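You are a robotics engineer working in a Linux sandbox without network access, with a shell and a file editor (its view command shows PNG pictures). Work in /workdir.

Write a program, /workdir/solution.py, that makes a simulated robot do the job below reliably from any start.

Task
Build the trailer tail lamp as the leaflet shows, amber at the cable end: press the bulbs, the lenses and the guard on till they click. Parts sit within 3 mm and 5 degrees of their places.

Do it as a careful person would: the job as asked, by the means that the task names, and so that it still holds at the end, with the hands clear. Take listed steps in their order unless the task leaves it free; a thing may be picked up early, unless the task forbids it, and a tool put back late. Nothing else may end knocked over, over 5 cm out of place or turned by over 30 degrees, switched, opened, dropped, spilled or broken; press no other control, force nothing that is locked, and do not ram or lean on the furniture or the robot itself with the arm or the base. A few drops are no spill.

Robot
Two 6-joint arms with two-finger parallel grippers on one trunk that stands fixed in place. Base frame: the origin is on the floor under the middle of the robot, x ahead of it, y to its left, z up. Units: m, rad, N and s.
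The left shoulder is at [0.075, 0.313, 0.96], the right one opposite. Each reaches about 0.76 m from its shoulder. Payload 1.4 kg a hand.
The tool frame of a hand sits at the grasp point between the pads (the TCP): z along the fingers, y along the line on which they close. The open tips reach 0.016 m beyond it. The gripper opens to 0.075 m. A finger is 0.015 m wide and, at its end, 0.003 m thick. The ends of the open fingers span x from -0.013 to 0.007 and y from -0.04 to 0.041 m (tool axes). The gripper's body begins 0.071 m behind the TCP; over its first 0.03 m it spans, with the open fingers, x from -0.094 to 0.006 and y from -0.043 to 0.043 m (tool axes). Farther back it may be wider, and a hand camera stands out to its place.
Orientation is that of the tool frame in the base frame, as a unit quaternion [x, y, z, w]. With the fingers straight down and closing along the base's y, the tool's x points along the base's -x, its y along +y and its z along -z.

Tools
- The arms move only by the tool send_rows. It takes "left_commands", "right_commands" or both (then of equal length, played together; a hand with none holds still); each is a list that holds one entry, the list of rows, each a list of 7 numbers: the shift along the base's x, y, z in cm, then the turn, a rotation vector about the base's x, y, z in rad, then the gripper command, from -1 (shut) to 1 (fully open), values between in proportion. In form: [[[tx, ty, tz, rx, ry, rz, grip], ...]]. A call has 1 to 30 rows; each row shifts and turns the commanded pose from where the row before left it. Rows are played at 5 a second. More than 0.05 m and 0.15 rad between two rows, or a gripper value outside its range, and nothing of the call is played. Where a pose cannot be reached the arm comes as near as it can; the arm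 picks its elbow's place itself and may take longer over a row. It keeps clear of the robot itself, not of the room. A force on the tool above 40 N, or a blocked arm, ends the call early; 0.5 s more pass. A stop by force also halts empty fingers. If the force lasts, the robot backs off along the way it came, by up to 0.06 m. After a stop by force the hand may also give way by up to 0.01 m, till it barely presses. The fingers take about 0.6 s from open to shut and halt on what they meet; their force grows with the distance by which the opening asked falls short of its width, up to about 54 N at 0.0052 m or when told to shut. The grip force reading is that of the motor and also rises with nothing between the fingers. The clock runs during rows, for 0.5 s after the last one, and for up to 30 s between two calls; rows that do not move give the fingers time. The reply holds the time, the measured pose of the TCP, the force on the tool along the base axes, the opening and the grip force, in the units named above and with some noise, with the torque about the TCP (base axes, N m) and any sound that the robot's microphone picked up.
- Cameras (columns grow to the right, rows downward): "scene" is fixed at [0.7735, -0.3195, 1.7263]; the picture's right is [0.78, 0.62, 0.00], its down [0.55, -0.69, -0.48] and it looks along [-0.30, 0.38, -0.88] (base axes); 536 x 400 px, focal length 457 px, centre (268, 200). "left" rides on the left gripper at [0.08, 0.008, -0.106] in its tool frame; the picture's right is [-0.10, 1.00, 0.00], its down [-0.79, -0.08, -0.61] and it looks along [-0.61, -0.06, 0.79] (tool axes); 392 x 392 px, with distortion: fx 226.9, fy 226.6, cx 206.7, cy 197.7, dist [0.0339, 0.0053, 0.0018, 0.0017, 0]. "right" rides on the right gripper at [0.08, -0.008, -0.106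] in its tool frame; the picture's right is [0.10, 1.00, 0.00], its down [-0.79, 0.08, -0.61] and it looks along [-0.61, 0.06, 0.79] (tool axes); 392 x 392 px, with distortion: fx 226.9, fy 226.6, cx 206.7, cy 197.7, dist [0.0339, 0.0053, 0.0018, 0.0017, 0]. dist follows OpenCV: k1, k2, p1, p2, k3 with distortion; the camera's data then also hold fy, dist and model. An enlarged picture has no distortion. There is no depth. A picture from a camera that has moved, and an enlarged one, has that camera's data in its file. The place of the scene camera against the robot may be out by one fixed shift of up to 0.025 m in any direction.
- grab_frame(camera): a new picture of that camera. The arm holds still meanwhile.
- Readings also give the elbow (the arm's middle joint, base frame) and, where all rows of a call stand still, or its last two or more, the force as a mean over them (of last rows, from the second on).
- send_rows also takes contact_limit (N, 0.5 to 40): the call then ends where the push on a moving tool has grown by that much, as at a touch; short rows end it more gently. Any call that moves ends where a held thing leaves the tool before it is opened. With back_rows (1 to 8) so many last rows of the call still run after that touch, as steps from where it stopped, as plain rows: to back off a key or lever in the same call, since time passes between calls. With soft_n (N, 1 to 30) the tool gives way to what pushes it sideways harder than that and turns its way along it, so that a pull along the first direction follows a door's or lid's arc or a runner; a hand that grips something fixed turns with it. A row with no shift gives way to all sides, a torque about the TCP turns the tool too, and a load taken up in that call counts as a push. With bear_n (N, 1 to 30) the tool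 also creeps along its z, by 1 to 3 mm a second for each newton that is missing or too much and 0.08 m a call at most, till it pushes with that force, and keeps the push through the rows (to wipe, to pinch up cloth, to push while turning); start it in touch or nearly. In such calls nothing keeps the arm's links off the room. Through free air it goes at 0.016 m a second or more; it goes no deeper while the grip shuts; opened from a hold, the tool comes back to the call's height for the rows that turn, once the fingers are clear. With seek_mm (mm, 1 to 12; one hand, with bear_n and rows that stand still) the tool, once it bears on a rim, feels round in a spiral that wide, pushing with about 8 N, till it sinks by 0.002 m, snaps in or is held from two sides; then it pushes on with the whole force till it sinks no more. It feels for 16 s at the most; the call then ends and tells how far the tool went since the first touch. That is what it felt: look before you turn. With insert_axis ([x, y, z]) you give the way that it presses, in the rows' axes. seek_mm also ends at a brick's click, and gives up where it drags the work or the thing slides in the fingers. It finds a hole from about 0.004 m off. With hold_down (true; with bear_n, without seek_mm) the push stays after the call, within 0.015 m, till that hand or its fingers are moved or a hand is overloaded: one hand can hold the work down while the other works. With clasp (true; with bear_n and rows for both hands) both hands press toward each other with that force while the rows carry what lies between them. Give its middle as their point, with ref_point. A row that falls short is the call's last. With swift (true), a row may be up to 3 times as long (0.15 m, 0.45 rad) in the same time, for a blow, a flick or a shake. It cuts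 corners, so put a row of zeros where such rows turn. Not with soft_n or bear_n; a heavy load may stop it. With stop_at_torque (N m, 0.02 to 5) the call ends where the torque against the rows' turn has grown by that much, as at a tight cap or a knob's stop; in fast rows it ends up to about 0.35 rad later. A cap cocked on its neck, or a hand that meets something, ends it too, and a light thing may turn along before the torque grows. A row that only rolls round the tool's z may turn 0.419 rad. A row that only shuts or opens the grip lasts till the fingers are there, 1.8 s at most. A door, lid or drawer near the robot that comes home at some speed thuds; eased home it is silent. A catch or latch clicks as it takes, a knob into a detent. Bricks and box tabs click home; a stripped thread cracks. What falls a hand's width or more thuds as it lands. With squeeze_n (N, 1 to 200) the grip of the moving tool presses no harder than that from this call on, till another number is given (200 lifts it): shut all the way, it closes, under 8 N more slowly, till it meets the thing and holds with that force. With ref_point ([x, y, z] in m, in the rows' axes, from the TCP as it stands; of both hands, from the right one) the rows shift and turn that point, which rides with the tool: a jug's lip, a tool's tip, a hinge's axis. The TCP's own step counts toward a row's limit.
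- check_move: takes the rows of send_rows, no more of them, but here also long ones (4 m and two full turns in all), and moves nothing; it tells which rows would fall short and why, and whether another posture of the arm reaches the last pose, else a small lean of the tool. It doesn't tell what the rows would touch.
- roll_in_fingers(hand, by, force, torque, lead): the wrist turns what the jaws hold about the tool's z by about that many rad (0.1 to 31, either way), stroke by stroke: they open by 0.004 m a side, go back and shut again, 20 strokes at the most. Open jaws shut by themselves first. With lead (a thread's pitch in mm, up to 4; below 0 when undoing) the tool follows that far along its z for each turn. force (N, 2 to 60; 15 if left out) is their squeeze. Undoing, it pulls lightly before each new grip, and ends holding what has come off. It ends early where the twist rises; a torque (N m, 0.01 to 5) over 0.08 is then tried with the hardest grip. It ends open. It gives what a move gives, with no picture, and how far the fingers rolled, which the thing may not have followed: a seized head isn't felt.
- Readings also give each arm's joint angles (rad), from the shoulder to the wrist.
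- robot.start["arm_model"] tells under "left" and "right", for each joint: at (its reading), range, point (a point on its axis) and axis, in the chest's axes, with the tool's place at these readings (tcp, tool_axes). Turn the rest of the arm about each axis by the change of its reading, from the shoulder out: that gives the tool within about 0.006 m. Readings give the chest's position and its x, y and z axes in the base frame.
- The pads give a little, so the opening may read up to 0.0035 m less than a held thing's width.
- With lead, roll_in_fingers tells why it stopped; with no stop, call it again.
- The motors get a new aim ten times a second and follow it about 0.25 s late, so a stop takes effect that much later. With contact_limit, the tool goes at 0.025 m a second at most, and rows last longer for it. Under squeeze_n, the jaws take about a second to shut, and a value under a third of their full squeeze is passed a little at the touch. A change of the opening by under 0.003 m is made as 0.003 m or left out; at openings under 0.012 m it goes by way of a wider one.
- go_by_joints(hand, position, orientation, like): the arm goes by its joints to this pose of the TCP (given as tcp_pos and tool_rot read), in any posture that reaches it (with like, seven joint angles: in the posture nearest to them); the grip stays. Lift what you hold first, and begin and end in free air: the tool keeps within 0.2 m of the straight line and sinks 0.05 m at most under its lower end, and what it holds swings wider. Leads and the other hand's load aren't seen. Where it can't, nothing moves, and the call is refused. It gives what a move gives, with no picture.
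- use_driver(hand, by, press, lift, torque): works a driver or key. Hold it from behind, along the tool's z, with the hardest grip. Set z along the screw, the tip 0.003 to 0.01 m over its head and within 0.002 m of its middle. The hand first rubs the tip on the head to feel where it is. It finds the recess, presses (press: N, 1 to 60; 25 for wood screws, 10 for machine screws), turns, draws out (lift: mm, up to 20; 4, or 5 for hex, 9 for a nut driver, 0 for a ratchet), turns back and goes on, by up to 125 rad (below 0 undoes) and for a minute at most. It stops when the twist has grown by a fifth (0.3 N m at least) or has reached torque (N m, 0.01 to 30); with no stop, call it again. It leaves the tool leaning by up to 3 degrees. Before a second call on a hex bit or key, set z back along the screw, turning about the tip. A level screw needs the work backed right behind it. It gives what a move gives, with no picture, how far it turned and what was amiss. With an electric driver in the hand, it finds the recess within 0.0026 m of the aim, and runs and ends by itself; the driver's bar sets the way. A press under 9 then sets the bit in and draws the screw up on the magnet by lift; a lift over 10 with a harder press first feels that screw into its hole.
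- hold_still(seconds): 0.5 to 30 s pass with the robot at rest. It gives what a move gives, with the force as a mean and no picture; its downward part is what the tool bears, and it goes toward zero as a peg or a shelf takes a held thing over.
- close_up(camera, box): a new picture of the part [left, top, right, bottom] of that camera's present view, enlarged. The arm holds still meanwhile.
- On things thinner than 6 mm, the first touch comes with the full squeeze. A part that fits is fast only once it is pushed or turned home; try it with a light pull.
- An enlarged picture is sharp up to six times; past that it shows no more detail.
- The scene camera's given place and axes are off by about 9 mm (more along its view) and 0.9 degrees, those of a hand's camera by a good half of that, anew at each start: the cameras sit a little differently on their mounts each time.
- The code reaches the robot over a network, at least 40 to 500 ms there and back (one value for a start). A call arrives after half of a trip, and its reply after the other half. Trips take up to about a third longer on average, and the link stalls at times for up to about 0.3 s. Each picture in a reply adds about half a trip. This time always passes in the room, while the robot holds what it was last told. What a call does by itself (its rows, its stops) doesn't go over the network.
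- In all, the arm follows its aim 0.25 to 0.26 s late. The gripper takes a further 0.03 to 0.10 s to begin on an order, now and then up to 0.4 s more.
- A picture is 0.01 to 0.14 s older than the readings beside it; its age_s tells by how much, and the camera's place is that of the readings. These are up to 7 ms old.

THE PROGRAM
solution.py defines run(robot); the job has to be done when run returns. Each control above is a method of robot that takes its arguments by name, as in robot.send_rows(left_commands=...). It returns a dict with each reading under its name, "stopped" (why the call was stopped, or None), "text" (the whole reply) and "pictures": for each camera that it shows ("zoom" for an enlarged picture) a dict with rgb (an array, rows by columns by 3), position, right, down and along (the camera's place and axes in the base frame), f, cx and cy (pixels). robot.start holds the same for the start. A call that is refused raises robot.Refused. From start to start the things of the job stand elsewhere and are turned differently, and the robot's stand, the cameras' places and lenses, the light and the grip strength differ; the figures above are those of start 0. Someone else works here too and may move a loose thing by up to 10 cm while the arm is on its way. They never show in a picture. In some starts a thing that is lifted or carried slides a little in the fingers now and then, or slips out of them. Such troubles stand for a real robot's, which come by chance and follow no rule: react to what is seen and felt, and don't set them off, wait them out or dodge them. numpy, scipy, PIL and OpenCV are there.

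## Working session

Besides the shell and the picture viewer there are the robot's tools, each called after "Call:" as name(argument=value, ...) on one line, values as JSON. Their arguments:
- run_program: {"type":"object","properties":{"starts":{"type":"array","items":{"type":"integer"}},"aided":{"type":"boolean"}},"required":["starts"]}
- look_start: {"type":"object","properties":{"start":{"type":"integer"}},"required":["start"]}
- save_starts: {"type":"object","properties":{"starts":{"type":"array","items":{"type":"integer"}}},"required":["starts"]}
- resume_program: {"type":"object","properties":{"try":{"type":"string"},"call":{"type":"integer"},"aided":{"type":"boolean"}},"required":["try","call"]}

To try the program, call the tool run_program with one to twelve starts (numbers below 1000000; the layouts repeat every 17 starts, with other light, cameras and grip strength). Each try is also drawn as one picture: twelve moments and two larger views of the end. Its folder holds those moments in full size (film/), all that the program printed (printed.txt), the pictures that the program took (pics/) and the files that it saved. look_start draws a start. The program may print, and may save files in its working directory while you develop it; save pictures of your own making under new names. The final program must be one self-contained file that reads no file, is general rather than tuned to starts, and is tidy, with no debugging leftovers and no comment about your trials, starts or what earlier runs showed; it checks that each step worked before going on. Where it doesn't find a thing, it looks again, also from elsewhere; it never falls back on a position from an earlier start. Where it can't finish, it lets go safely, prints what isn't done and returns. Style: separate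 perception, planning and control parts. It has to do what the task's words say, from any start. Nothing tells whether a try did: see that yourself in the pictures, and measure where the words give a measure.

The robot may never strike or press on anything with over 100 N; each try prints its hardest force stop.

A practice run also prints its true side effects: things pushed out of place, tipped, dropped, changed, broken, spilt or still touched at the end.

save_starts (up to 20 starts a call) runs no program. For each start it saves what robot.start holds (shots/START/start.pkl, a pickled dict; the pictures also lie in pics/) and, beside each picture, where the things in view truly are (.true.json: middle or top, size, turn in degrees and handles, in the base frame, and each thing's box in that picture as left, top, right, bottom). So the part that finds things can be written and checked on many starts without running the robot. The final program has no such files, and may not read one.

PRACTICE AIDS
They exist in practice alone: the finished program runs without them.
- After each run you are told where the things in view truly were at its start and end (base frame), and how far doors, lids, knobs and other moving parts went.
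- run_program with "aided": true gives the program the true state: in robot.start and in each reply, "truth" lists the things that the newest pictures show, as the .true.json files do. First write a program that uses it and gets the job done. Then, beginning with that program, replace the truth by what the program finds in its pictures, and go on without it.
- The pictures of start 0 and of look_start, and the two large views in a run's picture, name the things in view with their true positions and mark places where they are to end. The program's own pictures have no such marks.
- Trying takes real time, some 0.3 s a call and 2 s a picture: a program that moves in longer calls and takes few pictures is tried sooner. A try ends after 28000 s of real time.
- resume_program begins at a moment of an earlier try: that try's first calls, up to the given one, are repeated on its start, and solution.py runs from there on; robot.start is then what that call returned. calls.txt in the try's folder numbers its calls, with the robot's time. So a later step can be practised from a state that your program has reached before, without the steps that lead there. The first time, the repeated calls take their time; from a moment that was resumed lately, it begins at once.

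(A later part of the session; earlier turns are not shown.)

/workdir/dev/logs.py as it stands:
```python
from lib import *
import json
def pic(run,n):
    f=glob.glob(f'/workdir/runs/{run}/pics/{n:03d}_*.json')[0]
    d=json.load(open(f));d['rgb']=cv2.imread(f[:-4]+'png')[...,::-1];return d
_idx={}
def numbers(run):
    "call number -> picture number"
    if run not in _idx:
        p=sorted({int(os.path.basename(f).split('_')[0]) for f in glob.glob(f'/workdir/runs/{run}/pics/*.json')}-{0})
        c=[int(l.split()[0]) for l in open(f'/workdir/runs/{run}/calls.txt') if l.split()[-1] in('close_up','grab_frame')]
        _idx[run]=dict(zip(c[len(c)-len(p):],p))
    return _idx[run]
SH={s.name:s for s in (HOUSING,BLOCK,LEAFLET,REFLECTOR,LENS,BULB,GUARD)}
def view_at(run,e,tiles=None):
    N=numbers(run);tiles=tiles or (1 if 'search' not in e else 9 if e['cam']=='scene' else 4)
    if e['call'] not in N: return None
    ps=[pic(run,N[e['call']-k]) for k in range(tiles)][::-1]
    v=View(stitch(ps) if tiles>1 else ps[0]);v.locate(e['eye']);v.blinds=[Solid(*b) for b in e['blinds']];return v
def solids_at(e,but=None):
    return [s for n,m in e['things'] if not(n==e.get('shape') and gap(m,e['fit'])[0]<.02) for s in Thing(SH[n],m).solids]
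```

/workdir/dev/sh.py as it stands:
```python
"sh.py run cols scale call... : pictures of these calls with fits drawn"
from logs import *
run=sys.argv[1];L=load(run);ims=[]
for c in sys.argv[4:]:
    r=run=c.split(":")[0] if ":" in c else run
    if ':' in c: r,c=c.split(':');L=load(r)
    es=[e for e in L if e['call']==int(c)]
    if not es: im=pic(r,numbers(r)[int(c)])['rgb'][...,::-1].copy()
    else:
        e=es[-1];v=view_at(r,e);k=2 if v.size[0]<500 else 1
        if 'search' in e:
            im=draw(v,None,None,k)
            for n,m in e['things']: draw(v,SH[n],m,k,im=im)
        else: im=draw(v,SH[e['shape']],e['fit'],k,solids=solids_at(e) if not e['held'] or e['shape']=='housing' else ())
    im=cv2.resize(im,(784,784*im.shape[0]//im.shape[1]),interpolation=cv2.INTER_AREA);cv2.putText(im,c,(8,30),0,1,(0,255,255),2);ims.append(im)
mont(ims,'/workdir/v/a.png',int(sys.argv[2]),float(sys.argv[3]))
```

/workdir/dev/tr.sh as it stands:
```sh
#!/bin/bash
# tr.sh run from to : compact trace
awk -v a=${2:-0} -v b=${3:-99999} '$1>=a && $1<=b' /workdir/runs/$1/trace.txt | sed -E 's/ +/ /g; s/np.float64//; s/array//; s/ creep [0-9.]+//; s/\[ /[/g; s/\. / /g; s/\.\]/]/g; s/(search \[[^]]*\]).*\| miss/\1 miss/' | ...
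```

Call:
run_program(starts=[51,52,53,54,55,56,57,58,59,62])

```text
start 51: the program ran to its end; ended at 1781 s after 727 calls; force stops 0; side effects: none; picture: runs/033_start51/film.png
truly, at the start (base frame, m): tail lamp housing middle [0.447, 0.146, 0.757], turned -47.0 degrees; reflector middle [0.525, 0.489, 0.751], turned -58.0 degrees; reflector middle [0.284, 0.591, 0.751], turned 8.0 degrees; reflector middle [0.408, 0.361, 0.751], turned 56.0 degrees; reflector middle [0.35, 0.416, 0.751], turned 67.0 degrees; amber bulb middle [0.365, 0.027, 0.75], turned 163.0 degrees; amber lens middle [0.645, -0.171, 0.763], turned -83.0 degrees; clear bulb middle [0.271, 0.19, 0.75], turned -65.0 degrees; red lens middle [0.739, -0.074, 0.763], turned 46.0 degrees; clear bulb middle [0.389, -0.02, 0.75], turned -113.0 degrees; red lens middle [0.65, -0.053, 0.763], turned -137.0 degrees; clear bulb middle [0.303, 0.08, 0.75], turned 131.0 degrees; white lens middle [0.682, 0.059, 0.763], turned -64.0 degrees; stone guard middle [0.542, 0.213, 0.771], turned 143.0 degrees
truly, at the end (base frame, m): tail lamp housing middle [0.447, 0.146, 0.757], turned -47.0 degrees; reflector middle [0.531, 0.057, 0.769], turned -70.0 degrees; amber lens middle [0.391, 0.206, 0.785], turned -41.0 degrees; clear bulb middle [0.531, 0.057, 0.778], turned 148.0 degrees; red lens middle [0.484, 0.107, 0.785], turned 134.0 degrees; red lens middle [0.438, 0.156, 0.785], turned -44.0 degrees; white lens middle [0.531, 0.057, 0.785], turned -31.0 degrees; stone guard middle [0.461, 0.131, 0.789], turned 133.0 degrees
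Setback: the fingers missed the lens
The lamp is built.

start 52: the program ran to its end; ended at 1569 s after 720 calls; force stops 0; side effects: none; picture: runs/033_start52/film.png
truly, at the start (base frame, m): tail lamp housing middle [0.38, -0.26, 0.757], turned -90.0 degrees; reflector middle [0.611, -0.034, 0.751], turned -84.0 degrees; reflector middle [0.495, 0.183, 0.751], turned 17.0 degrees; reflector middle [0.385, 0.023, 0.751], turned -139.0 degrees; reflector middle [0.546, 0.043, 0.751], turned -126.0 degrees; amber bulb middle [0.221, -0.308, 0.75], turned 55.0 degrees; amber lens middle [0.269, -0.526, 0.763], turned 44.0 degrees; clear bulb middle [0.292, -0.165, 0.75], turned -170.0 degrees; red lens middle [0.394, -0.639, 0.763], turned 19.0 degrees; clear bulb middle [0.252, -0.443, 0.75], turned -70.0 degrees; red lens middle [0.405, -0.537, 0.763], turned 84.0 degrees; clear bulb middle [0.199, -0.215, 0.75], turned 89.0 degrees; white lens middle [0.533, -0.516, 0.763], turned -148.0 degrees; stone guard middle [0.5, -0.304, 0.771], turned 94.0 degrees; end cover middle [0.385, 0.655, 0.755], turned -90.0 degrees
truly, at the end (base frame, m): tail lamp housing middle [0.38, -0.26, 0.757], turned -90.0 degrees; reflector middle [0.38, -0.382, 0.769], turned -116.0 degrees; amber bulb middle [0.38, -0.178, 0.778], turned 145.0 degrees; amber lens middle [0.38, -0.178, 0.785], turned -6.0 degrees; clear bulb middle [0.38, -0.314, 0.778], turned -177.0 degrees; red lens middle [0.38, -0.314, 0.785], turned -75.0 degrees; clear bulb middle [0.38, -0.246, 0.778], turned 104.0 degrees; red lens middle [0.38, -0.246, 0.785], turned -34.0 degrees; clear bulb middle [0.38, -0.382, 0.778], turned 124.0 degrees; white lens middle [0.38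, -0.382, 0.785], turned -110.0 degrees; stone guard middle [0.38, -0.28, 0.789], turned 90.0 degrees
The lamp is built.

start 53: the program ran to its end; ended at 1817 s after 812 calls; force stops 0; side effects: none; picture: runs/033_start53/film.png
truly, at the start (base frame, m): tail lamp housing middle [0.462, 0.031, 0.757], turned -39.0 degrees; reflector middle [0.498, 0.252, 0.751], turned -170.0 degrees; reflector middle [0.27, 0.227, 0.751], turned 33.0 degrees; reflector middle [0.403, 0.344, 0.751], turned 153.0 degrees; reflector middle [0.205, 0.407, 0.751], turned 121.0 degrees; amber bulb middle [0.346, -0.14, 0.75], turned -71.0 degrees; amber lens middle [0.665, -0.34, 0.763], turned 102.0 degrees; clear bulb middle [0.244, -0.031, 0.75], turned -76.0 degrees; red lens middle [0.792, -0.136, 0.763], turned 136.0 degrees; clear bulb middle [0.512, -0.184, 0.75], turned 163.0 degrees; red lens middle [0.639, -0.14, 0.763], turned -73.0 degrees; clear bulb middle [0.405, -0.033, 0.75], turned 37.0 degrees; white lens middle [0.701, 0.052, 0.763], turned -4.0 degrees; stone guard middle [0.545, 0.098, 0.771], turned -45.0 degrees
truly, at the end (base frame, m): tail lamp housing middle [0.463, 0.031, 0.757], turned -39.0 degrees; reflector middle [0.557, -0.047, 0.769], turned -120.0 degrees; amber lens middle [0.399, 0.082, 0.785], turned 133.0 degrees; red lens middle [0.504, -0.004, 0.785], turned -141.0 degrees; red lens middle [0.452, 0.039, 0.785], turned -121.0 degrees; clear bulb middle [0.557, -0.047, 0.778], turned 124.0 degrees; white lens middle [0.557, -0.047, 0.785], turned -1.0 degrees; stone guard middle [0.478, 0.018, 0.789], turned -39.0 degrees; solenoid plunger middle [-0.166, 0.817, 0.77], turned -45.0 degrees; carb cleaner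 can middle [0.29, 0.799, 0.838], turned -36.0 degrees; brake cleaner can middle [0.21, 0.896, 0.838], turned -50.0 degrees
Setback: the bulb did not go into its seat
The lamp is built.

start 54: the program ran to its end; ended at 1386 s after 660 calls; force stops 0; side effects: none; picture: runs/033_start54/film.png
truly, at the start (base frame, m): tail lamp housing middle [0.436, -0.334, 0.757], turned -89.0 degrees; reflector middle [0.422, -0.063, 0.751], turned 160.0 degrees; reflector middle [0.636, -0.256, 0.751], turned 91.0 degrees; reflector middle [0.638, -0.048, 0.751], turned -80.0 degrees; reflector middle [0.59, -0.139, 0.751], turned 6.0 degrees; amber bulb middle [0.275, -0.327, 0.75], turned -18.0 degrees; amber lens middle [0.306, -0.578, 0.763], turned -20.0 degrees; clear bulb middle [0.3, -0.134, 0.75], turned 143.0 degrees; red lens middle [0.619, -0.704, 0.763], turned 175.0 degrees; clear bulb middle [0.344, -0.517, 0.75], turned -44.0 degrees; red lens middle [0.466, -0.602, 0.763], turned -74.0 degrees; clear bulb middle [0.261, -0.264, 0.75], turned 89.0 degrees; white lens middle [0.606, -0.597, 0.763], turned 7.0 degrees; stone guard middle [0.54, -0.386, 0.771], turned -88.0 degrees
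truly, at the end (base frame, m): tail lamp housing middle [0.437, -0.334, 0.757], turned -89.0 degrees; reflector middle [0.438, -0.456, 0.769], turned 28.0 degrees; reflector middle [0.436, -0.32, 0.769], turned -112.0 degrees; amber bulb middle [0.435, -0.252, 0.778], turned 99.0 degrees; amber lens middle [0.435, -0.252, 0.785], turned -66.0 degrees; red lens middle [0.437, -0.388, 0.785], turned -109.0 degrees; clear bulb middle [0.437, -0.388, 0.778], turned 16.0 degrees; red lens middle [0.436, -0.32, 0.785], turned 126.0 degrees; clear bulb middle [0.439, -0.456, 0.778], turned 138.0 degrees; white lens middle [0.439, -0.456, 0.785], turned -35.0 degrees; stone guard middle [0.437, -0.354, 0.789], turned -89.0 degrees
The lamp is built.

start 55: the program ran to its end; ended at 1463 s after 652 calls; force stops 0; side effects: none; picture: runs/033_start55/film.png
truly, at the start (base frame, m): tail lamp housing middle [0.384, -0.282, 0.757], turned -84.0 degrees; reflector middle [0.501, 0.16, 0.751], turned -48.0 degrees; reflector middle [0.374, -0.057, 0.751], turned 100.0 degrees; reflector middle [0.473, 0.04, 0.751], turned -111.0 degrees; reflector middle [0.556, 0.077, 0.751], turned 80.0 degrees; amber bulb middle [0.205, -0.314, 0.75], turned 155.0 degrees; amber lens middle [0.318, -0.56, 0.763], turned 180.0 degrees; clear bulb middle [0.237, -0.07, 0.75], turned 108.0 degrees; red lens middle [0.486, -0.565, 0.763], turned 94.0 degrees; clear bulb middle [0.238, -0.43, 0.75], turned -65.0 degrees; red lens middle [0.524, -0.399, 0.763], turned -71.0 degrees; clear bulb middle [0.206, -0.263, 0.75], turned 114.0 degrees; white lens middle [0.621, -0.473, 0.763], turned 154.0 degrees; stone guard middle [0.516, -0.194, 0.771], turned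 -80.0 degrees
truly, at the end (base frame, m): tail lamp housing middle [0.384, -0.282, 0.757], turned -84.0 degrees; reflector middle [0.397, -0.404, 0.769], turned -170.0 degrees; reflector middle [0.376, -0.2, 0.769], turned 40.0 degrees; reflector middle [0.383, -0.268, 0.769], turned 123.0 degrees; reflector middle [0.389, -0.336, 0.769], turned -33.0 degrees; amber bulb middle [0.376, -0.201, 0.778], turned 75.0 degrees; amber lens middle [0.376, -0.201, 0.785], turned -135.0 degrees; red lens middle [0.39, -0.336, 0.785], turned 144.0 degrees; clear bulb middle [0.39, -0.336, 0.778], turned 108.0 degrees; red lens middle [0.383, -0.268, 0.785], turned -44.0 degrees; clear bulb middle [0.397, -0.404, 0.778], turned 73.0 degrees; white lens middle [0.397, -0.404, 0.785], turned 87.0 degrees; stone guard middle [0.387, -0.302, 0.789], turned -84.0 degrees
The lamp is built.

start 56: the program ran to its end; ended at 1822 s after 794 calls; force stops 0; side effects: none; picture: runs/033_start56/film.png
truly, at the start (base frame, m): tail lamp housing middle [0.43, -0.26, 0.757], turned -90.0 degrees; reflector middle [0.455, 0.118, 0.751], turned 71.0 degrees; reflector middle [0.475, -0.011, 0.751], turned 131.0 degrees; reflector middle [0.573, 0.06, 0.751], turned 157.0 degrees; reflector middle [0.305, -0.074, 0.751], turned 159.0 degrees; amber bulb middle [0.363, -0.326, 0.751], turned -26.0 degrees; amber lens middle [0.368, -0.629, 0.763], turned 131.0 degrees; clear bulb middle [0.365, -0.188, 0.75], turned -16.0 degrees; red lens middle [0.506, -0.501, 0.763], turned -47.0 degrees; clear bulb middle [0.317, -0.458, 0.75], turned -63.0 degrees; red lens middle [0.404, -0.514, 0.763], turned -94.0 degrees; clear bulb middle [0.261, -0.242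, 0.75], turned -143.0 degrees; white lens middle [0.628, -0.527, 0.763], turned 118.0 degrees; stone guard middle [0.577, -0.207, 0.771], turned -112.0 degrees
truly, at the end (base frame, m): tail lamp housing middle [0.43, -0.26, 0.757], turned -90.0 degrees; reflector middle [0.43, -0.382, 0.769], turned 58.0 degrees; reflector middle [0.43, -0.246, 0.769], turned 121.0 degrees; amber bulb middle [0.43, -0.178, 0.778], turned 145.0 degrees; amber lens middle [0.43, -0.178, 0.785], turned 66.0 degrees; clear bulb middle [0.43, -0.382, 0.778], turned 111.0 degrees; red lens middle [0.43, -0.314, 0.785], turned 173.0 degrees; clear bulb middle [0.43, -0.314, 0.778], turned 116.0 degrees; red lens middle [0.43, -0.246, 0.785], turned -179.0 degrees; clear bulb middle [0.43, -0.246, 0.778], turned 98.0 degrees; white lens middle [0.43, -0.382, 0.785], turned 111.0 degrees; stone guard middle [0.43, -0.28, 0.789], turned -90.0 degrees
Setback: the fingers missed the bulb
The lamp is built.

start 57: the program ran to its end; ended at 1458 s after 642 calls; force stops 0; side effects: none; picture: runs/033_start57/film.png
truly, at the start (base frame, m): tail lamp housing middle [0.453, -0.281, 0.757], turned -90.0 degrees; reflector middle [0.542, 0.063, 0.751], turned 173.0 degrees; reflector middle [0.379, 0.114, 0.751], turned -119.0 degrees; reflector middle [0.461, 0.085, 0.751], turned 173.0 degrees; reflector middle [0.292, -0.023, 0.751], turned 10.0 degrees; amber bulb middle [0.315, -0.308, 0.765], turned -90.0 degrees; amber lens middle [0.346, -0.608, 0.763], turned 41.0 degrees; clear bulb middle [0.351, -0.243, 0.75], turned -152.0 degrees; red lens middle [0.573, -0.681, 0.763], turned -171.0 degrees; clear bulb middle [0.312, -0.46, 0.75], turned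 174.0 degrees; red lens middle [0.462, -0.624, 0.763], turned 35.0 degrees; clear bulb middle [0.315, -0.252, 0.765], turned -90.0 degrees; white lens middle [0.593, -0.513, 0.763], turned 131.0 degrees; stone guard middle [0.581, -0.282, 0.771], turned 105.0 degrees
truly, at the end (base frame, m): tail lamp housing middle [0.454, -0.28, 0.757], turned -90.0 degrees; reflector middle [0.452, -0.402, 0.769], turned 65.0 degrees; amber bulb middle [0.454, -0.198, 0.778], turned 145.0 degrees; amber lens middle [0.454, -0.198, 0.785], turned 88.0 degrees; clear bulb middle [0.453, -0.402, 0.778], turned 108.0 degrees; red lens middle [0.453, -0.334, 0.785], turned 164.0 degrees; clear bulb middle [0.453, -0.334, 0.778], turned 111.0 degrees; red lens middle [0.454, -0.266, 0.785], turned 86.0 degrees; clear bulb middle [0.454, -0.266, 0.778], turned -144.0 degrees; white lens middle [0.453, -0.402, 0.785], turned 19.0 degrees; stone guard middle [0.453, -0.3, 0.789], turned 90.0 degrees
The lamp is built.

start 58: the program ran to its end; ended at 1650 s after 667 calls; force stops 1, the hardest at 40 N; side effects: none; picture: runs/033_start58/film.png
truly, at the start (base frame, m): tail lamp housing middle [0.38, -0.26, 0.757], turned -90.0 degrees; reflector middle [0.186, -0.332, 0.751], turned -128.0 degrees; reflector middle [0.483, 0.003, 0.751], turned -17.0 degrees; reflector middle [0.636, -0.028, 0.751], turned 146.0 degrees; reflector middle [0.577, -0.101, 0.751], turned -172.0 degrees; amber bulb middle [0.265, -0.308, 0.765], turned -90.0 degrees; amber lens middle [0.281, -0.542, 0.763], turned 122.0 degrees; clear bulb middle [0.3, -0.207, 0.751], turned -115.0 degrees; red lens middle [0.586, -0.636, 0.763], turned -96.0 degrees; clear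 bulb middle [0.299, -0.413, 0.75], turned -149.0 degrees; red lens middle [0.494, -0.607, 0.763], turned -26.0 degrees; clear bulb middle [0.265, -0.252, 0.765], turned -90.0 degrees; white lens middle [0.598, -0.522, 0.763], turned -128.0 degrees; stone guard middle [0.52, -0.316, 0.771], turned 80.0 degrees
truly, at the end (base frame, m): tail lamp housing middle [0.38, -0.26, 0.757], turned -90.0 degrees; reflector middle [0.381, -0.382, 0.769], turned 140.0 degrees; amber bulb middle [0.38, -0.178, 0.778], turned -91.0 degrees; amber lens middle [0.38, -0.178, 0.785], turned -178.0 degrees; clear bulb middle [0.38, -0.382, 0.778], turned 49.0 degrees; red lens middle [0.38, -0.314, 0.785], turned -147.0 degrees; clear bulb middle [0.38, -0.314, 0.778], turned -101.0 degrees; red lens middle [0.38, -0.246, 0.785], turned 19.0 degrees; clear bulb middle [0.38, -0.246, 0.778], turned -105.0 degrees; white lens middle [0.38, -0.382, 0.785], turned 147.0 degrees; stone guard middle [0.38, -0.28, 0.789], turned 90.0 degrees
Setback: the right arm was stopped: stopped in row 3 (right hand): the force on the tool passed its limit at 40 N (the readings are from after the stop); the commanded pose is now the measured one
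Setback: the fingers missed the bulb
The lamp is built.

start 59: the program ran to its end; ended at 1611 s after 709 calls; force stops 0; side effects: none; picture: runs/033_start59/film.png
truly, at the start (base frame, m): tail lamp housing middle [0.38, 0.24, 0.757], turned -90.0 degrees; reflector middle [0.19, 0.29, 0.751], turned -20.0 degrees; reflector middle [0.459, 0.507, 0.751], turned -19.0 degrees; reflector middle [0.572, 0.392, 0.751], turned 17.0 degrees; reflector middle [0.445, 0.596, 0.751], turned 39.0 degrees; amber bulb middle [0.265, 0.192, 0.765], turned -90.0 degrees; amber lens middle [0.437, -0.142, 0.763], turned -120.0 degrees; clear bulb middle [0.303, 0.311, 0.75], turned -66.0 degrees; red lens middle [0.634, -0.183, 0.763], turned -4.0 degrees; clear bulb middle [0.314, 0.115, 0.75], turned -8.0 degrees; red lens middle [0.483, 0.054, 0.763], turned -71.0 degrees; clear bulb middle [0.265, 0.248, 0.765], turned -90.0 degrees; white lens middle [0.602, -0.088, 0.763], turned -26.0 degrees; stone guard middle [0.493, 0.269, 0.771], turned 90.0 degrees
truly, at the end (base frame, m): tail lamp housing middle [0.38, 0.24, 0.757], turned -90.0 degrees; reflector middle [0.38, 0.118, 0.769], turned -148.0 degrees; amber lens middle [0.38, 0.322, 0.785], turned -136.0 degrees; red lens middle [0.38, 0.186, 0.785], turned 90.0 degrees; clear bulb middle [0.38, 0.118, 0.778], turned -160.0 degrees; red lens middle [0.38, 0.254, 0.785], turned -26.0 degrees; white lens middle [0.38, 0.118, 0.785], turned -37.0 degrees; stone guard middle [0.38, 0.22, 0.789], turned 90.0 degrees
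Setback: the bulb did not go into its seat
The lamp is built.

start 62: the program ran to its end; ended at 1347 s after 623 calls; force stops 0; side effects: none; picture: runs/033_start62/film.png
truly, at the start (base frame, m): tail lamp housing middle [0.39, -0.287, 0.757], turned -85.0 degrees; reflector middle [0.345, -0.055, 0.751], turned -58.0 degrees; reflector middle [0.524, 0.103, 0.751], turned -148.0 degrees; reflector middle [0.342, 0.046, 0.751], turned 156.0 degrees; reflector middle [0.548, -0.095, 0.751], turned 17.0 degrees; amber bulb middle [0.223, -0.331, 0.751], turned 63.0 degrees; amber lens middle [0.316, -0.671, 0.763], turned -102.0 degrees; clear bulb middle [0.265, -0.196, 0.765], turned -90.0 degrees; red lens middle [0.471, -0.646, 0.763], turned 110.0 degrees; clear bulb middle [0.268, -0.466, 0.75], turned 154.0 degrees; red lens middle [0.256, -0.585, 0.763], turned 28.0 degrees; clear bulb middle [0.209, -0.275, 0.75], turned -130.0 degrees; white lens middle [0.425, -0.558, 0.763], turned 9.0 degrees; stone guard middle [0.546, -0.32, 0.771], turned -103.0 degrees
truly, at the end (base frame, m): tail lamp housing middle [0.391, -0.287, 0.757], turned -85.0 degrees; reflector middle [0.383, -0.205, 0.769], turned 151.0 degrees; reflector middle [0.401, -0.409, 0.769], turned 138.0 degrees; amber bulb middle [0.383, -0.205, 0.778], turned 141.0 degrees; amber lens middle [0.383, -0.205, 0.785], turned 154.0 degrees; clear bulb middle [0.389, -0.273, 0.778], turned 85.0 degrees; red lens middle [0.395, -0.341, 0.785], turned 92.0 degrees; clear bulb middle [0.401, -0.409, 0.778], turned 144.0 degrees; red lens middle [0.389, -0.273, 0.785], turned 61.0 degrees; clear bulb middle [0.395, -0.341, 0.778], turned 141.0 degrees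; white lens middle [0.401, -0.409, 0.785], turned 14.0 degrees; stone guard middle [0.392, -0.307, 0.789], turned -85.0 degrees
Setback: the fingers missed the reflector
The lamp is built.
```

```bash
cd /workdir && for s in 51 52 53 54 55 56 57 58 59 62; do echo "$s snaps $(grep -c 'heard: snap' runs/033_start$s/trace.txt) other: $(grep TEXT runs/033_start$s/trace.txt | grep -v 'heard: snap' | cut -c1-110 | tr '\n' ';') | $(grep -E '!!!' runs/033_start$s/trace.txt | cut -c1-50 | tr '\n' ';')"; done; n=$(grep -n "SETBACK the right arm was stopped" runs/033_start58/trace.txt | awk '{print $2}' | head -1); echo $n; W=260 dev/tr.sh 033_start58 $((n-45)) $((n+45)) | cut -c1-330
```

```text
51 snaps 9 other:  |  133 !!! LOST reflector [410.2 375.6 740. ]; 604 !!! LOST lens [673.7  64.7 740. ]; 631 !!! SETBACK the fingers missed the lens;
52 snaps 9 other:  |  494 !!! LOST lens [ 280.4 -522.4  740. ]; 539 !!! LOST lens [ 410.1 -635.3  740. ]; 547 !!! LOST lens [ 419.4 -532.3  740. ];
53 snaps 9 other:  |  235 !!! SETBACK the bulb did not go into its seat; 412 !!! LOST guard [540. 114. 740.]; 605 !!! LOST lens [ 745.5 -131.8  740. ];
54 snaps 9 other:  | 
55 snaps 9 other:  |  491 !!! LOST guard [ 523.3 -176.8  740. ];
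56 snaps 9 other:  |  201 !!! LOST bulb [ 352.4 -338.8  752. ]; 242 !!! SETBACK the fingers missed the bulb; 522 !!! LOST lens [ 403.5 -530.3  740. ]; 678 !!! LOST lens [ 637.1 -538.3  740. ]; 694 !!! LOST lens [ 640.4 -540.1  740. ];
57 snaps 9 other:  |  113 !!! LOST reflector [364.2 119.8 740. ];
58 snaps 9 other:  |  154 !!! LOST guard [ 487.2 -292.5  740. ]; 239 !!! LOST guard [ 487.2 -292.4  740. ]; 265 !!! SETBACK the right arm was stopped: stoppe; 357 !!! SETBACK the fingers missed the bulb; 357 !!! LOST bulb [ 266.6 -171.   752. ];
59 snaps 9 other:  |   84 !!! LOST reflector [448.  618.6 740. ]; 346 !!! LOST guard [500.2 287.5 740. ]; 453 !!! SETBACK the bulb did not go into its seat;
62 snaps 9 other:  |  171 !!! LOST reflector [526.7  90.7 740. ]; 193 !!! SETBACK the fingers missed the reflector;
265
 221 miss 0.7/1.3 |
 221 fit bulb sup 0.76 q 0.69 [-0.2 0.1 -0.9] [-2 3 -11]
 224 miss v 0.4/0.9 0.4/0.9
 224 shut 22.9
 226 fit bulb sup 0.76 q 0.71 [0.5 -0.6 0.9] [30 -52 1]
 226 fit bulb sup 0.82 q 0.74 [0.3 -0.9 0.7] [36 -70 10]
 226 in hand [1.8 0.3 -1.3 58.8 -11.8 -16.5]
 226 PUT right cost 0.0 tilt 15 az -75 at [348 -150 794] w 24
 228 scene guard 0.58 [-1.2 1.6 1.3]
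 239 !!! LOST guard [487.2 -292.4 740 ]
 239 search [487 -292 797] miss ['bulbamber'] cpu 6
 242 fit housing sup 0.89 q 0.80 [1.3 -0.6 -0.2] [2 -3 -1]
 243 fit bulb sup 0.88 q 0.80 [-0.2 0.3 0.4] [32 -18 2]
 243 in hand [1.8 0.3 -1.3 58.8 -11.8 -16.5]
 245 miss 0.2/0.8 |
 245 fit bulb sup 0.88 q 0.81 [0.2 0.1 0 ] [9 -2 1]
 245 in hand [1.8 0.3 -1.3 58.8 -11.8 -16.5]
 247 miss v 0.2/0.9 0.2/0.9
 247 fit bulb sup 0.89 q 0.68 [0.1 0.1 0.2] [13 -4 2]
 247 in hand [1.8 0.3 -1.3 58.8 -11.8 -16.5]
 250 miss 0.2/0.9 0.1/0.9 0.1/0.9
 250 PRESS right cost 0.1 tilt 8 az -80 at [349 -151 786] w 0
 252 scene guard 0.82 [1.3 -0.7 -4.5]
 253 fit housing sup 0.87 q 0.76 [0.1 0.3 0.3] [1 -7 -0]
 254 shut 0.0
 265 miss 3.6/8.6 1.1/0.1 0.4/0.2 |
 265 TEXT ['heard: snap', 'stopped in row 3 (right hand): the force on the tool passed its limit at 40 N (the readings are from after the stop); the commanded pose is now the measured one']
 265 !!! SETBACK the right arm was stopped: stopped in row 3 (right hand): the force on the tool passed its limit at 40 N (the readings are from after the stop); the commanded pose is now the measured one
 265 === FIT bulb clear -0.034 t=660
 265 FETCH right cost 0.0 tilt 14 az -71 at [232 -223 773] w 24
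 268 fit bulb sup 0.95 q 0.78 [0.1 -0.3 -0.1] [4 5 25]
 271 miss 1.6/2.1 0.3/-1.1 |
 271 fit bulb sup 0.93 q 0.76 [-0.4 -0.5 -0.3] [6 4 12]
 274 miss v 0.8/-0.7 0.8/-0.7
 274 shut 23.5
 276 fit bulb sup 0.96 q 0.80 [0.7 -1.4 0 ] [91 -89 -1]
 276 in hand [3.3 1 -0.2 120.7 -50.8 -35.5]
 276 PUT right cost 0.0 tilt 15 az -85 at [348 -219 794] w 24
 278 scene guard 0.88 [0.5 0.1 -2.5]
 279 fit housing sup 0.84 q 0.75 [-0.5 -0.4 -0.1] [-2 -8 1]
 280 fit bulb sup 0.86 q 0.80 [-0.1 1.8 1.4] [8 -16 3]
 280 in hand [3.3 1 -0.2 120.7 -50.8 -35.5]
 284 miss 1.9/1.9 0.9/-0.2 0.2/-0.4 |
 284 fit bulb sup 0.90 q 0.78 [0 1 0.7] [3 -8 3]
 284 in hand [3.3 1 -0.2 120.7 -50.8 -35.5]
 286 miss v 1.1/0.1 1.1/0.1
 286 fit bulb sup 0.88 q 0.63 [0.1 0.7 0.6] [6 0 1]
 286 in hand [3.3 1 -0.2 120.7 -50.8 -35.5]
 289 miss 1.1/0.1 1.2/0.1 1.2/0.1
 289 PRESS right cost 0.1 tilt 8 az -90 at [348 -219 786] w 0
 291 scene guard 0.89 [0.2 0.1 -2.1]
 292 fit housing sup 0.84 q 0.68 [0.1 0.4 0.4] [-5 -8 0]
 293 shut 0.0
 301 miss 3.7/7.0 0.6/0.3 |
 301 TEXT ['heard: snap']
 302 push 0.7,0.1,-0.6(-0,1,7) 0.3,-0.3,-0.9(1,0,10) 0.4,0.7,-1.3(2,2,12) -0.0,0.1,-1.7(0,1,13) -1.0,-1.0,-2.9(1,1,17) 0.4,0.8,-1.4(-0,-1,4)
 303 === FIT bulb clear 0.034 t=747
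 303 FETCH right cost 3.5 tilt 43 az -94 at [264 -377 752] w 24
 305 scene guard 0.95 [-0.2 0.1 -1.5]
 307 fit bulb sup 0.89 q 0.78 [-0.3 -1.3 0 ] [-16 1 -18]
 309 miss 0.9/-1.2 |
 309 fit bulb sup 0.83 q 0.79 [-0.4 -0.8 -0.1] [-14 1 2]
```

```bash
cd /workdir && f() { W=200 dev/tr.sh 033_start$1 $2 $3 | grep -v "scene guard" | cut -c1-200; echo; }; f 51 596 640; f 56 232 250; f 58 346 375; f 62 165 200; f 56 672 705
```

```text
 596 fit lens sup 0.74 q 0.68 [0.4 -2.7 2 ] [-1 -3 4]
 599 miss 1.1/4.0 0.3/-1.2 |
 599 fit lens sup 0.80 q 0.76 [-2.8 -2.6 4.3] [-9 -0 -66]
 601 miss 0.7/-1.3 |
 601 fit lens sup 0.58 q 0.60 [-6.1 -2.6 6.5] [-20 6 -40]
 601 FETCH right cost 3.0 tilt 58 az 41 at [674 65 740] w 54
 604 fit lens sup 0.24 q 0.30 [8.8 4.8 7.7] [-3 8 21]
 604 !!! LOST lens [673.7 64.7 740 ]
 612 search [666 74 760] miss [] cpu 2
 612 FETCH right cost 3.8 tilt 58 az 40 at [683 69 740] w 54
 618 fit lens sup 0.78 q 0.69 [-0.5 0.6 2.2] [-1 -3 -0]
 627 miss 1.9/6.0(-6,-3,2N) 1.3/-2.6(-7,-3,3N) 1.6/-4.7(-7,-3,2N) 0.5/4.3 0.9/4.7 2.5/-5.4 2.0/2.4 1.2/4.7 |
 627 fit lens sup 0.68 q 0.69 [0.7 1 1.9] [-11 5 13]
 629 miss 1.0/1.8 |
 629 fit lens sup 0.70 q 0.69 [-0.6 -0.6 1.9] [-13 7 4]
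 631 miss v 3.1/-3.6(-6,-3,2N) 3.1/-3.6(-6,-3,2N)
 631 !!! SETBACK the fingers missed the lens
 631 FETCH left cost 5.0 tilt 41 az -23 at [683 70 740] w 56
 631 DRAG ('right cost 0.8 tilt 0 az -59 at [683 70 740] w 0', ([-30.6, -51.6, 0 ]))
 633 shut 0.0
 634 fit lens sup 0.45 q 0.63 [0.2 7.3 -2.5] [-0 -1 32]
 634 FETCH left cost 4.6 tilt 42 az -26 at [683 77 740] w 56
 634 DRAG ('right cost 0.9 tilt 0 az -58 at [683 77 740] w 0', ([-30.1, -51.9, 0 ]))
 636 shut 0.0
 637 fit lens sup 0.82 q 0.84 [-4 -0.1 1.1] [3 -1 10]
 639 miss 1.6/1.6 |
 639 fit lens sup 0.85 q 0.85 [-0 0.1 1.3] [3 0 -21]

 233 fit bulb sup 0.91 q 0.87 [-0.3 0.8 -0.7] [2 -3 6]
 240 miss 2.1/4.1 2.6/-4.5 1.5/1.3 1.3/0.4 2.3/0.4 1.2/0.4 |
 240 fit bulb sup 0.87 q 0.84 [-0.6 -0.2 -0.4] [2 -4 5]
 242 miss v 3.2/-1.2 3.2/-1.2
 242 !!! SETBACK the fingers missed the bulb
 242 FETCH right cost 0.9 tilt 47 az 30 at [377 -45 752] w 24
 249 fit bulb sup 0.68 q 0.72 [2.3 2.6 0 ] [4 -8 -14]

 349 fit bulb sup 0.69 q 0.67 [-0 -0.1 -0.1] [1 3 68]
 353 miss 1.4/-0.1 1.0/-0.2 0.5/-0.2 |
 353 fit bulb sup 0.58 q 0.61 [-0.1 0.2 0 ] [0 2 18]
 357 miss v 0.7/9.0(-2,0,11N) 0.9/8.6(-4,1,16N) 1.2/8.1(-5,0,22N) 1.2/8.1(-5,0,22N)
 357 !!! SETBACK the fingers missed the bulb
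 357 !!! LOST bulb [266.6 -171 752 ]
 362 search [250 -199 760] miss [] cpu 18
 362 FETCH right cost 8.7 tilt 0 az 0 at [267 -171 752] w 40
 366 fit bulb sup 0.91 q 0.84 [1 -0.1 -0.4] [0 -0 -2]
 369 miss 1.4/0.3 0.7/1.0 |
 369 fit bulb sup 0.92 q 0.83 [-0.3 -0.2 0.1] [0 -0 -3]
 372 miss v 0.6/-0.6 0.6/-0.6
 372 shut 39.7
 374 fit bulb sup 0.93 q 0.85 [-0.9 -0.2 1.1] [-4 -2 -0]
 374 in hand [0.9 0.6 1.8 -4.8 12.6 -4.5]
 374 PUT right cost inf tilt -5 az -27 at [346 -356 794] w 40
 374 LAY right cost 3.5 tilt 25 az 18 at [478 -64 752] w 40

 166 miss 1.3/0.1 1.2/-0.7 1.2/-0.7
 166 fit housing sup 0.84 q 0.76 [0.2 0 -0.4] [-3 -6 -1]
 167 fit reflector sup 0.93 q 0.89 [-0.8 0.1 1.2] [-2 2 -0]
 167 inspect True
 167 === FIT reflector 0.102 t=383
 167 FETCH right cost 0.2 tilt 42 az 62 at [527 91 740] w 46
 171 fit reflector sup 0.07 q 0.12 [18.2 -7.9 1.1] [-0 0 0]
 171 !!! LOST reflector [526.7 90.7 740 ]
 179 search [534 84 760] miss [] cpu 4
 179 FETCH right cost 0.8 tilt 50 az 38 at [592 105 740] w 46
 185 fit reflector sup 0.84 q 0.82 [-6.9 -2.3 0.4] [6 -0 11]
 185 FETCH right cost 0.6 tilt 50 az 39 at [585 103 740] w 46
 188 fit reflector sup 0.79 q 0.78 [-0 -0.3 0.8] [7 1 12]
 191 miss 2.2/6.6 1.0/0.6 |
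 191 fit reflector sup 0.77 q 0.73 [-0.5 -0.1 0.6] [5 2 4]
 193 miss v 3.7/-5.3(-7,-4,2N) 3.7/-5.3(-7,-4,2N)
 193 !!! SETBACK the fingers missed the reflector
 193 FETCH right cost 1.3 tilt 49 az 20 at [584 102 740] w 46
 196 fit reflector sup 0.85 q 0.82 [0.2 -0.4 1.2] [3 0 2]

 675 fit lens sup 0.74 q 0.73 [-3.5 -0.2 4.4] [-8 1 -9]
 678 miss 1.3/3.1 0.8/0.3 |
 678 fit lens sup 0.41 q 0.47 [-1.1 -3.4 0.9] [-1 3 -14]
 678 !!! LOST lens [637.1 -538.3 740 ]
 683 search [627 -528 760] miss [] cpu 2
 683 FETCH right cost 1.2 tilt 42 az -33 at [658 -532 740] w 56
 687 fit lens sup 0.45 q 0.61 [-13.5 -10 2.3] [3 -8 36]
 687 FETCH right cost 1.2 tilt 42 az 3 at [644 -542 740] w 56
 691 fit lens sup 0.48 q 0.59 [-3.7 2.4 0 ] [1 -2 -55]
 694 miss 1.9/4.7 0.2/1.3 |
 694 fit lens sup 0.37 q 0.44 [-4 -4.1 -2.3] [-2 -5 -4]
 694 !!! LOST lens [640.4 -540.1 740 ]
 699 search [652 -552 760] miss [] cpu 2
 699 FETCH right cost 1.2 tilt 41 az -59 at [633 -543 740] w 56
 703 fit lens sup 0.86 q 0.86 [7 4.8 5.3] [4 -3 24]
```

```bash
cd /workdir/dev && export OMP_NUM_THREADS=1 && python3 sh.py 033_start56 4 0.45 675 678 687 691 694 033_start51:599 033_start51:601 033_start51:634 033_start58:349 033_start58:353 033_start58:366 033_start58:369; cd ..; W=200 dev/tr.sh 033_start58 340 349 | cut -c1-200; cat src/p3c_parts.py | sed -n 1,100p
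```

```text
 343 miss 3.8/6.0 1.6/1.4 0.9/0.3 0.6/-1.3 |
 343 TEXT ['heard: snap']
 344 push 0.5,-0.1,-0.5(-0,0,6) 0.2,-0.5,-0.8(0,-0,8) 0.1,-0.0,-1.2(1,-0,11) 0.0,-0.2,-1.7(2,0,15) -0.2,-0.1,-1.9(2,1,17) -0.3,0.3,-2.3(-2,-0,18) -0.5,-0.2,-3.4(-0,-1,21) 0.2,0.1,-1.4(-2,0,4)
 345 === FIT bulb clear 0.102 t=842
 345 FETCH right cost 6.5 tilt 4 az -4 at [267 -171 752] w 24
 347 scene guard 0.97 [-0.1 -0 -1.7]
 349 fit bulb sup 0.69 q 0.67 [-0 -0.1 -0.1] [1 3 68]

def lying(height, tilt, count):
    """The poses of a round part on its side, with its origin at this height."""
    return pose(rot_z(circle(count)) @ rot_y(-tilt), UP * height)


def upside_down(height):
    return pose(rot_y(np.pi), [UP * height])


class Reflector(Shape):
    """Its origin is in the middle of its foot."""
    name, middle, size = "reflector", (0, 0, 0.011), 0.026
    RADIUS, HEIGHT = 0.023, 0.022
    least_quality = 0.5
    solids = [Solid.round([(RADIUS, 0), (RADIUS, HEIGHT)])]
    plans = [Rim(0.022, HEIGHT), Plan.spot(RADIUS, 0.016, METAL)]
    falls = (upside_down(HEIGHT), lying(RADIUS, np.pi / 2, 24))

    def outline(self, eye):
        hole, rim, foot = ring(0.0114, 0.001, 24), ring(self.RADIUS, self.HEIGHT, 48), ring(self.RADIUS, 0, 32)
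        sides = silhouette([(self.RADIUS, 0), (self.RADIUS, self.HEIGHT)], eye, 0.002)
        sides = sides[(np.abs(sides[:, 5]) > 0.9) & (abs(unit(eye)[2]) < 0.55)]
        if eye[2] < 0:
            return np.r_[foot, hole, facing(rim, eye), sides]
        if eye[2] < self.HEIGHT + 0.003:
            return np.r_[facing(foot, eye), facing(rim, eye), sides]
        through = hole[:, :3] + (eye - hole[:, :3]) * self.HEIGHT / eye[2]
        return np.r_[rim, ring(0.0211, self.HEIGHT, 48), facing(foot, eye), hole[np.hypot(*through.T[:2]) < 0.02], sides]


class Lens(Shape):
    """Its origin is in the middle of its foot."""
    name, middle, size = "lens", (0, 0, 0.023), 0.036
    RADIUS, HEIGHT = 0.028, 0.046
    PROFILE = [(0.028, 0), (0.028, 0.0296), (0.0269, 0.0344), (0.0238, 0.0402), (0.0179, 0.046)]
    contrast = 0.015
    solids = [Solid.round(PROFILE)]
    plans = [Plan.spot(0.03, 0.024, colour) for colour in (ORANGE, PAPER)]
    falls = (upside_down(HEIGHT), lying(RADIUS, np.pi / 2, 24))

    def outline(self, eye):
        end = ring(*self.PROFILE[-1], 32) if eye[2] > self.HEIGHT else facing(ring(*self.PROFILE[0], 32), eye)
        return np.r_[silhouette(self.PROFILE, eye, 0.002), end]

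    def edge_doubt(self, points):
        return 0.0003


class Bulb(Shape):
    """Its origin is in the middle of its globe; z runs from the cap to the crown."""
    name, middle, size = "bulb", (0, 0, 0), 0.029
    RADIUS, FOOT, NECK, LEAN = 0.012, -0.028, -0.0108, np.radians(79)
    CAP = [(0.0035, FOOT), (0.00725, -0.0249), (0.00725, NECK)]
    GLOBE = [(0.00725, NECK), (0.0114, -0.0032), (0.012, 0.001), (0.0112, 0.0063), (0.008, 0.0103), (0.004, 0.012)]
    height_doubt, least_quality, feet = 0.0005, 0.62, ((0, 0, FOOT),)
    solids = [Solid.round(CAP), Solid.round(GLOBE)]
    plans = [Plan.spot(0.012, 0.021, colour) for colour in (ORANGE, PAPER)]
    rests = (pose(at=UP * (Block.HOLE_FLOOR - FOOT)), *lying(RADIUS, LEAN, 24))
    falls = (lying(RADIUS, np.radians(112), 24), lying(RADIUS, np.radians(135), 24))    # with the cap up on an edge

    def outline(self, eye):
        """The cap is also seen through the glass."""
        globe, collar = silhouette(self.GLOBE, eye, 0.001), facing(ring(*self.CAP[-1], 32), eye, 0.3)
        return np.r_[unhidden(globe[globe[:, 2] > self.NECK + 0.001], self.solids[:1], eye),
                     silhouette(self.CAP, eye, 0.0008), unhidden(collar, self.solids[1:], eye)]

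    def edge_doubt(self, points):
        return 0.0004 * (points[:, 2] > self.NECK + 0.0005)


class Guard(Shape):
    """Its origin is on the bench under its middle; x runs along it."""
    name, middle, size = "guard", (0, 0, 0.057), 0.16
    HEIGHT, END = 0.062, 0.146
    feet = ((-END, 0, 0), (END, 0, 0))
    yaws, guesses, least_quality = circle(120)[:60], 4, 0.66
    solids = ([Solid.box((x - 0.0025, x + 0.0025), (-0.022, 0.022), (0, 0.062)) for x in (-0.146, 0.146)]
              + [Solid.box((-0.146, 0.146), (s * 0.019, s * 0.022), (0.052, 0.062)) for s in (-1, 1)]
              + [Solid.box((x - 0.003, x + 0.003), (-0.019, 0.019), (0.052, 0.062)) for x in (-0.068, 0, 0.068)])
    bulk = [Solid.box((x, x + 0.033), (-0.022, 0.022), (0, 0.062)) for x in np.linspace(-0.1485, 0.1155, 9)]
    plans = [Plan((0.16, 0.036), HEIGHT - 0.003, 0.0025,
                  [((-0.146, 0.146), (y - 0.002, y + 0.002), METAL) for y in (-0.0205, 0.0205)]
                  + [((x - 0.003, x + 0.003), (-0.022, 0.022), METAL) for x in (-0.146, -0.068, 0, 0.068, 0.146)])]

    def outline(self, eye):
        top = self.HEIGHT - 0.0003
        edges = [line((-0.143, y, top), (0.143, y, top), 36) for y in (-0.022, -0.019, 0.019, 0.022)]
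        edges += [line((x + dx, -0.019, top), (x + dx, 0.019, top), 8) for x in (-0.068, 0, 0.068) for dx in (-0.003, 0.003)]
        for x in (-self.END, self.END):
            near = x + 0.0025 * np.sign(eye[0] - x)
            edges += [line((x + dx, -0.022, top), (x + dx, 0.022, top), 8) for dx in (-0.0025, 0.0025)]
            edges += [line((near, y, 0), (near, y, 0.052), 6) for y in (-0.022, 0.022)]
            edges.append(line((near, -0.022, 0), (near, 0.022, 0), 6))
        return unhidden(np.concatenate(edges), self.solids, eye)


HOUSING, BLOCK, LEAFLET = Housing(), Block(), Leaflet()
REFLECTOR, LENS, BULB, GUARD = Reflector(), Lens(), Bulb(), Guard()
```

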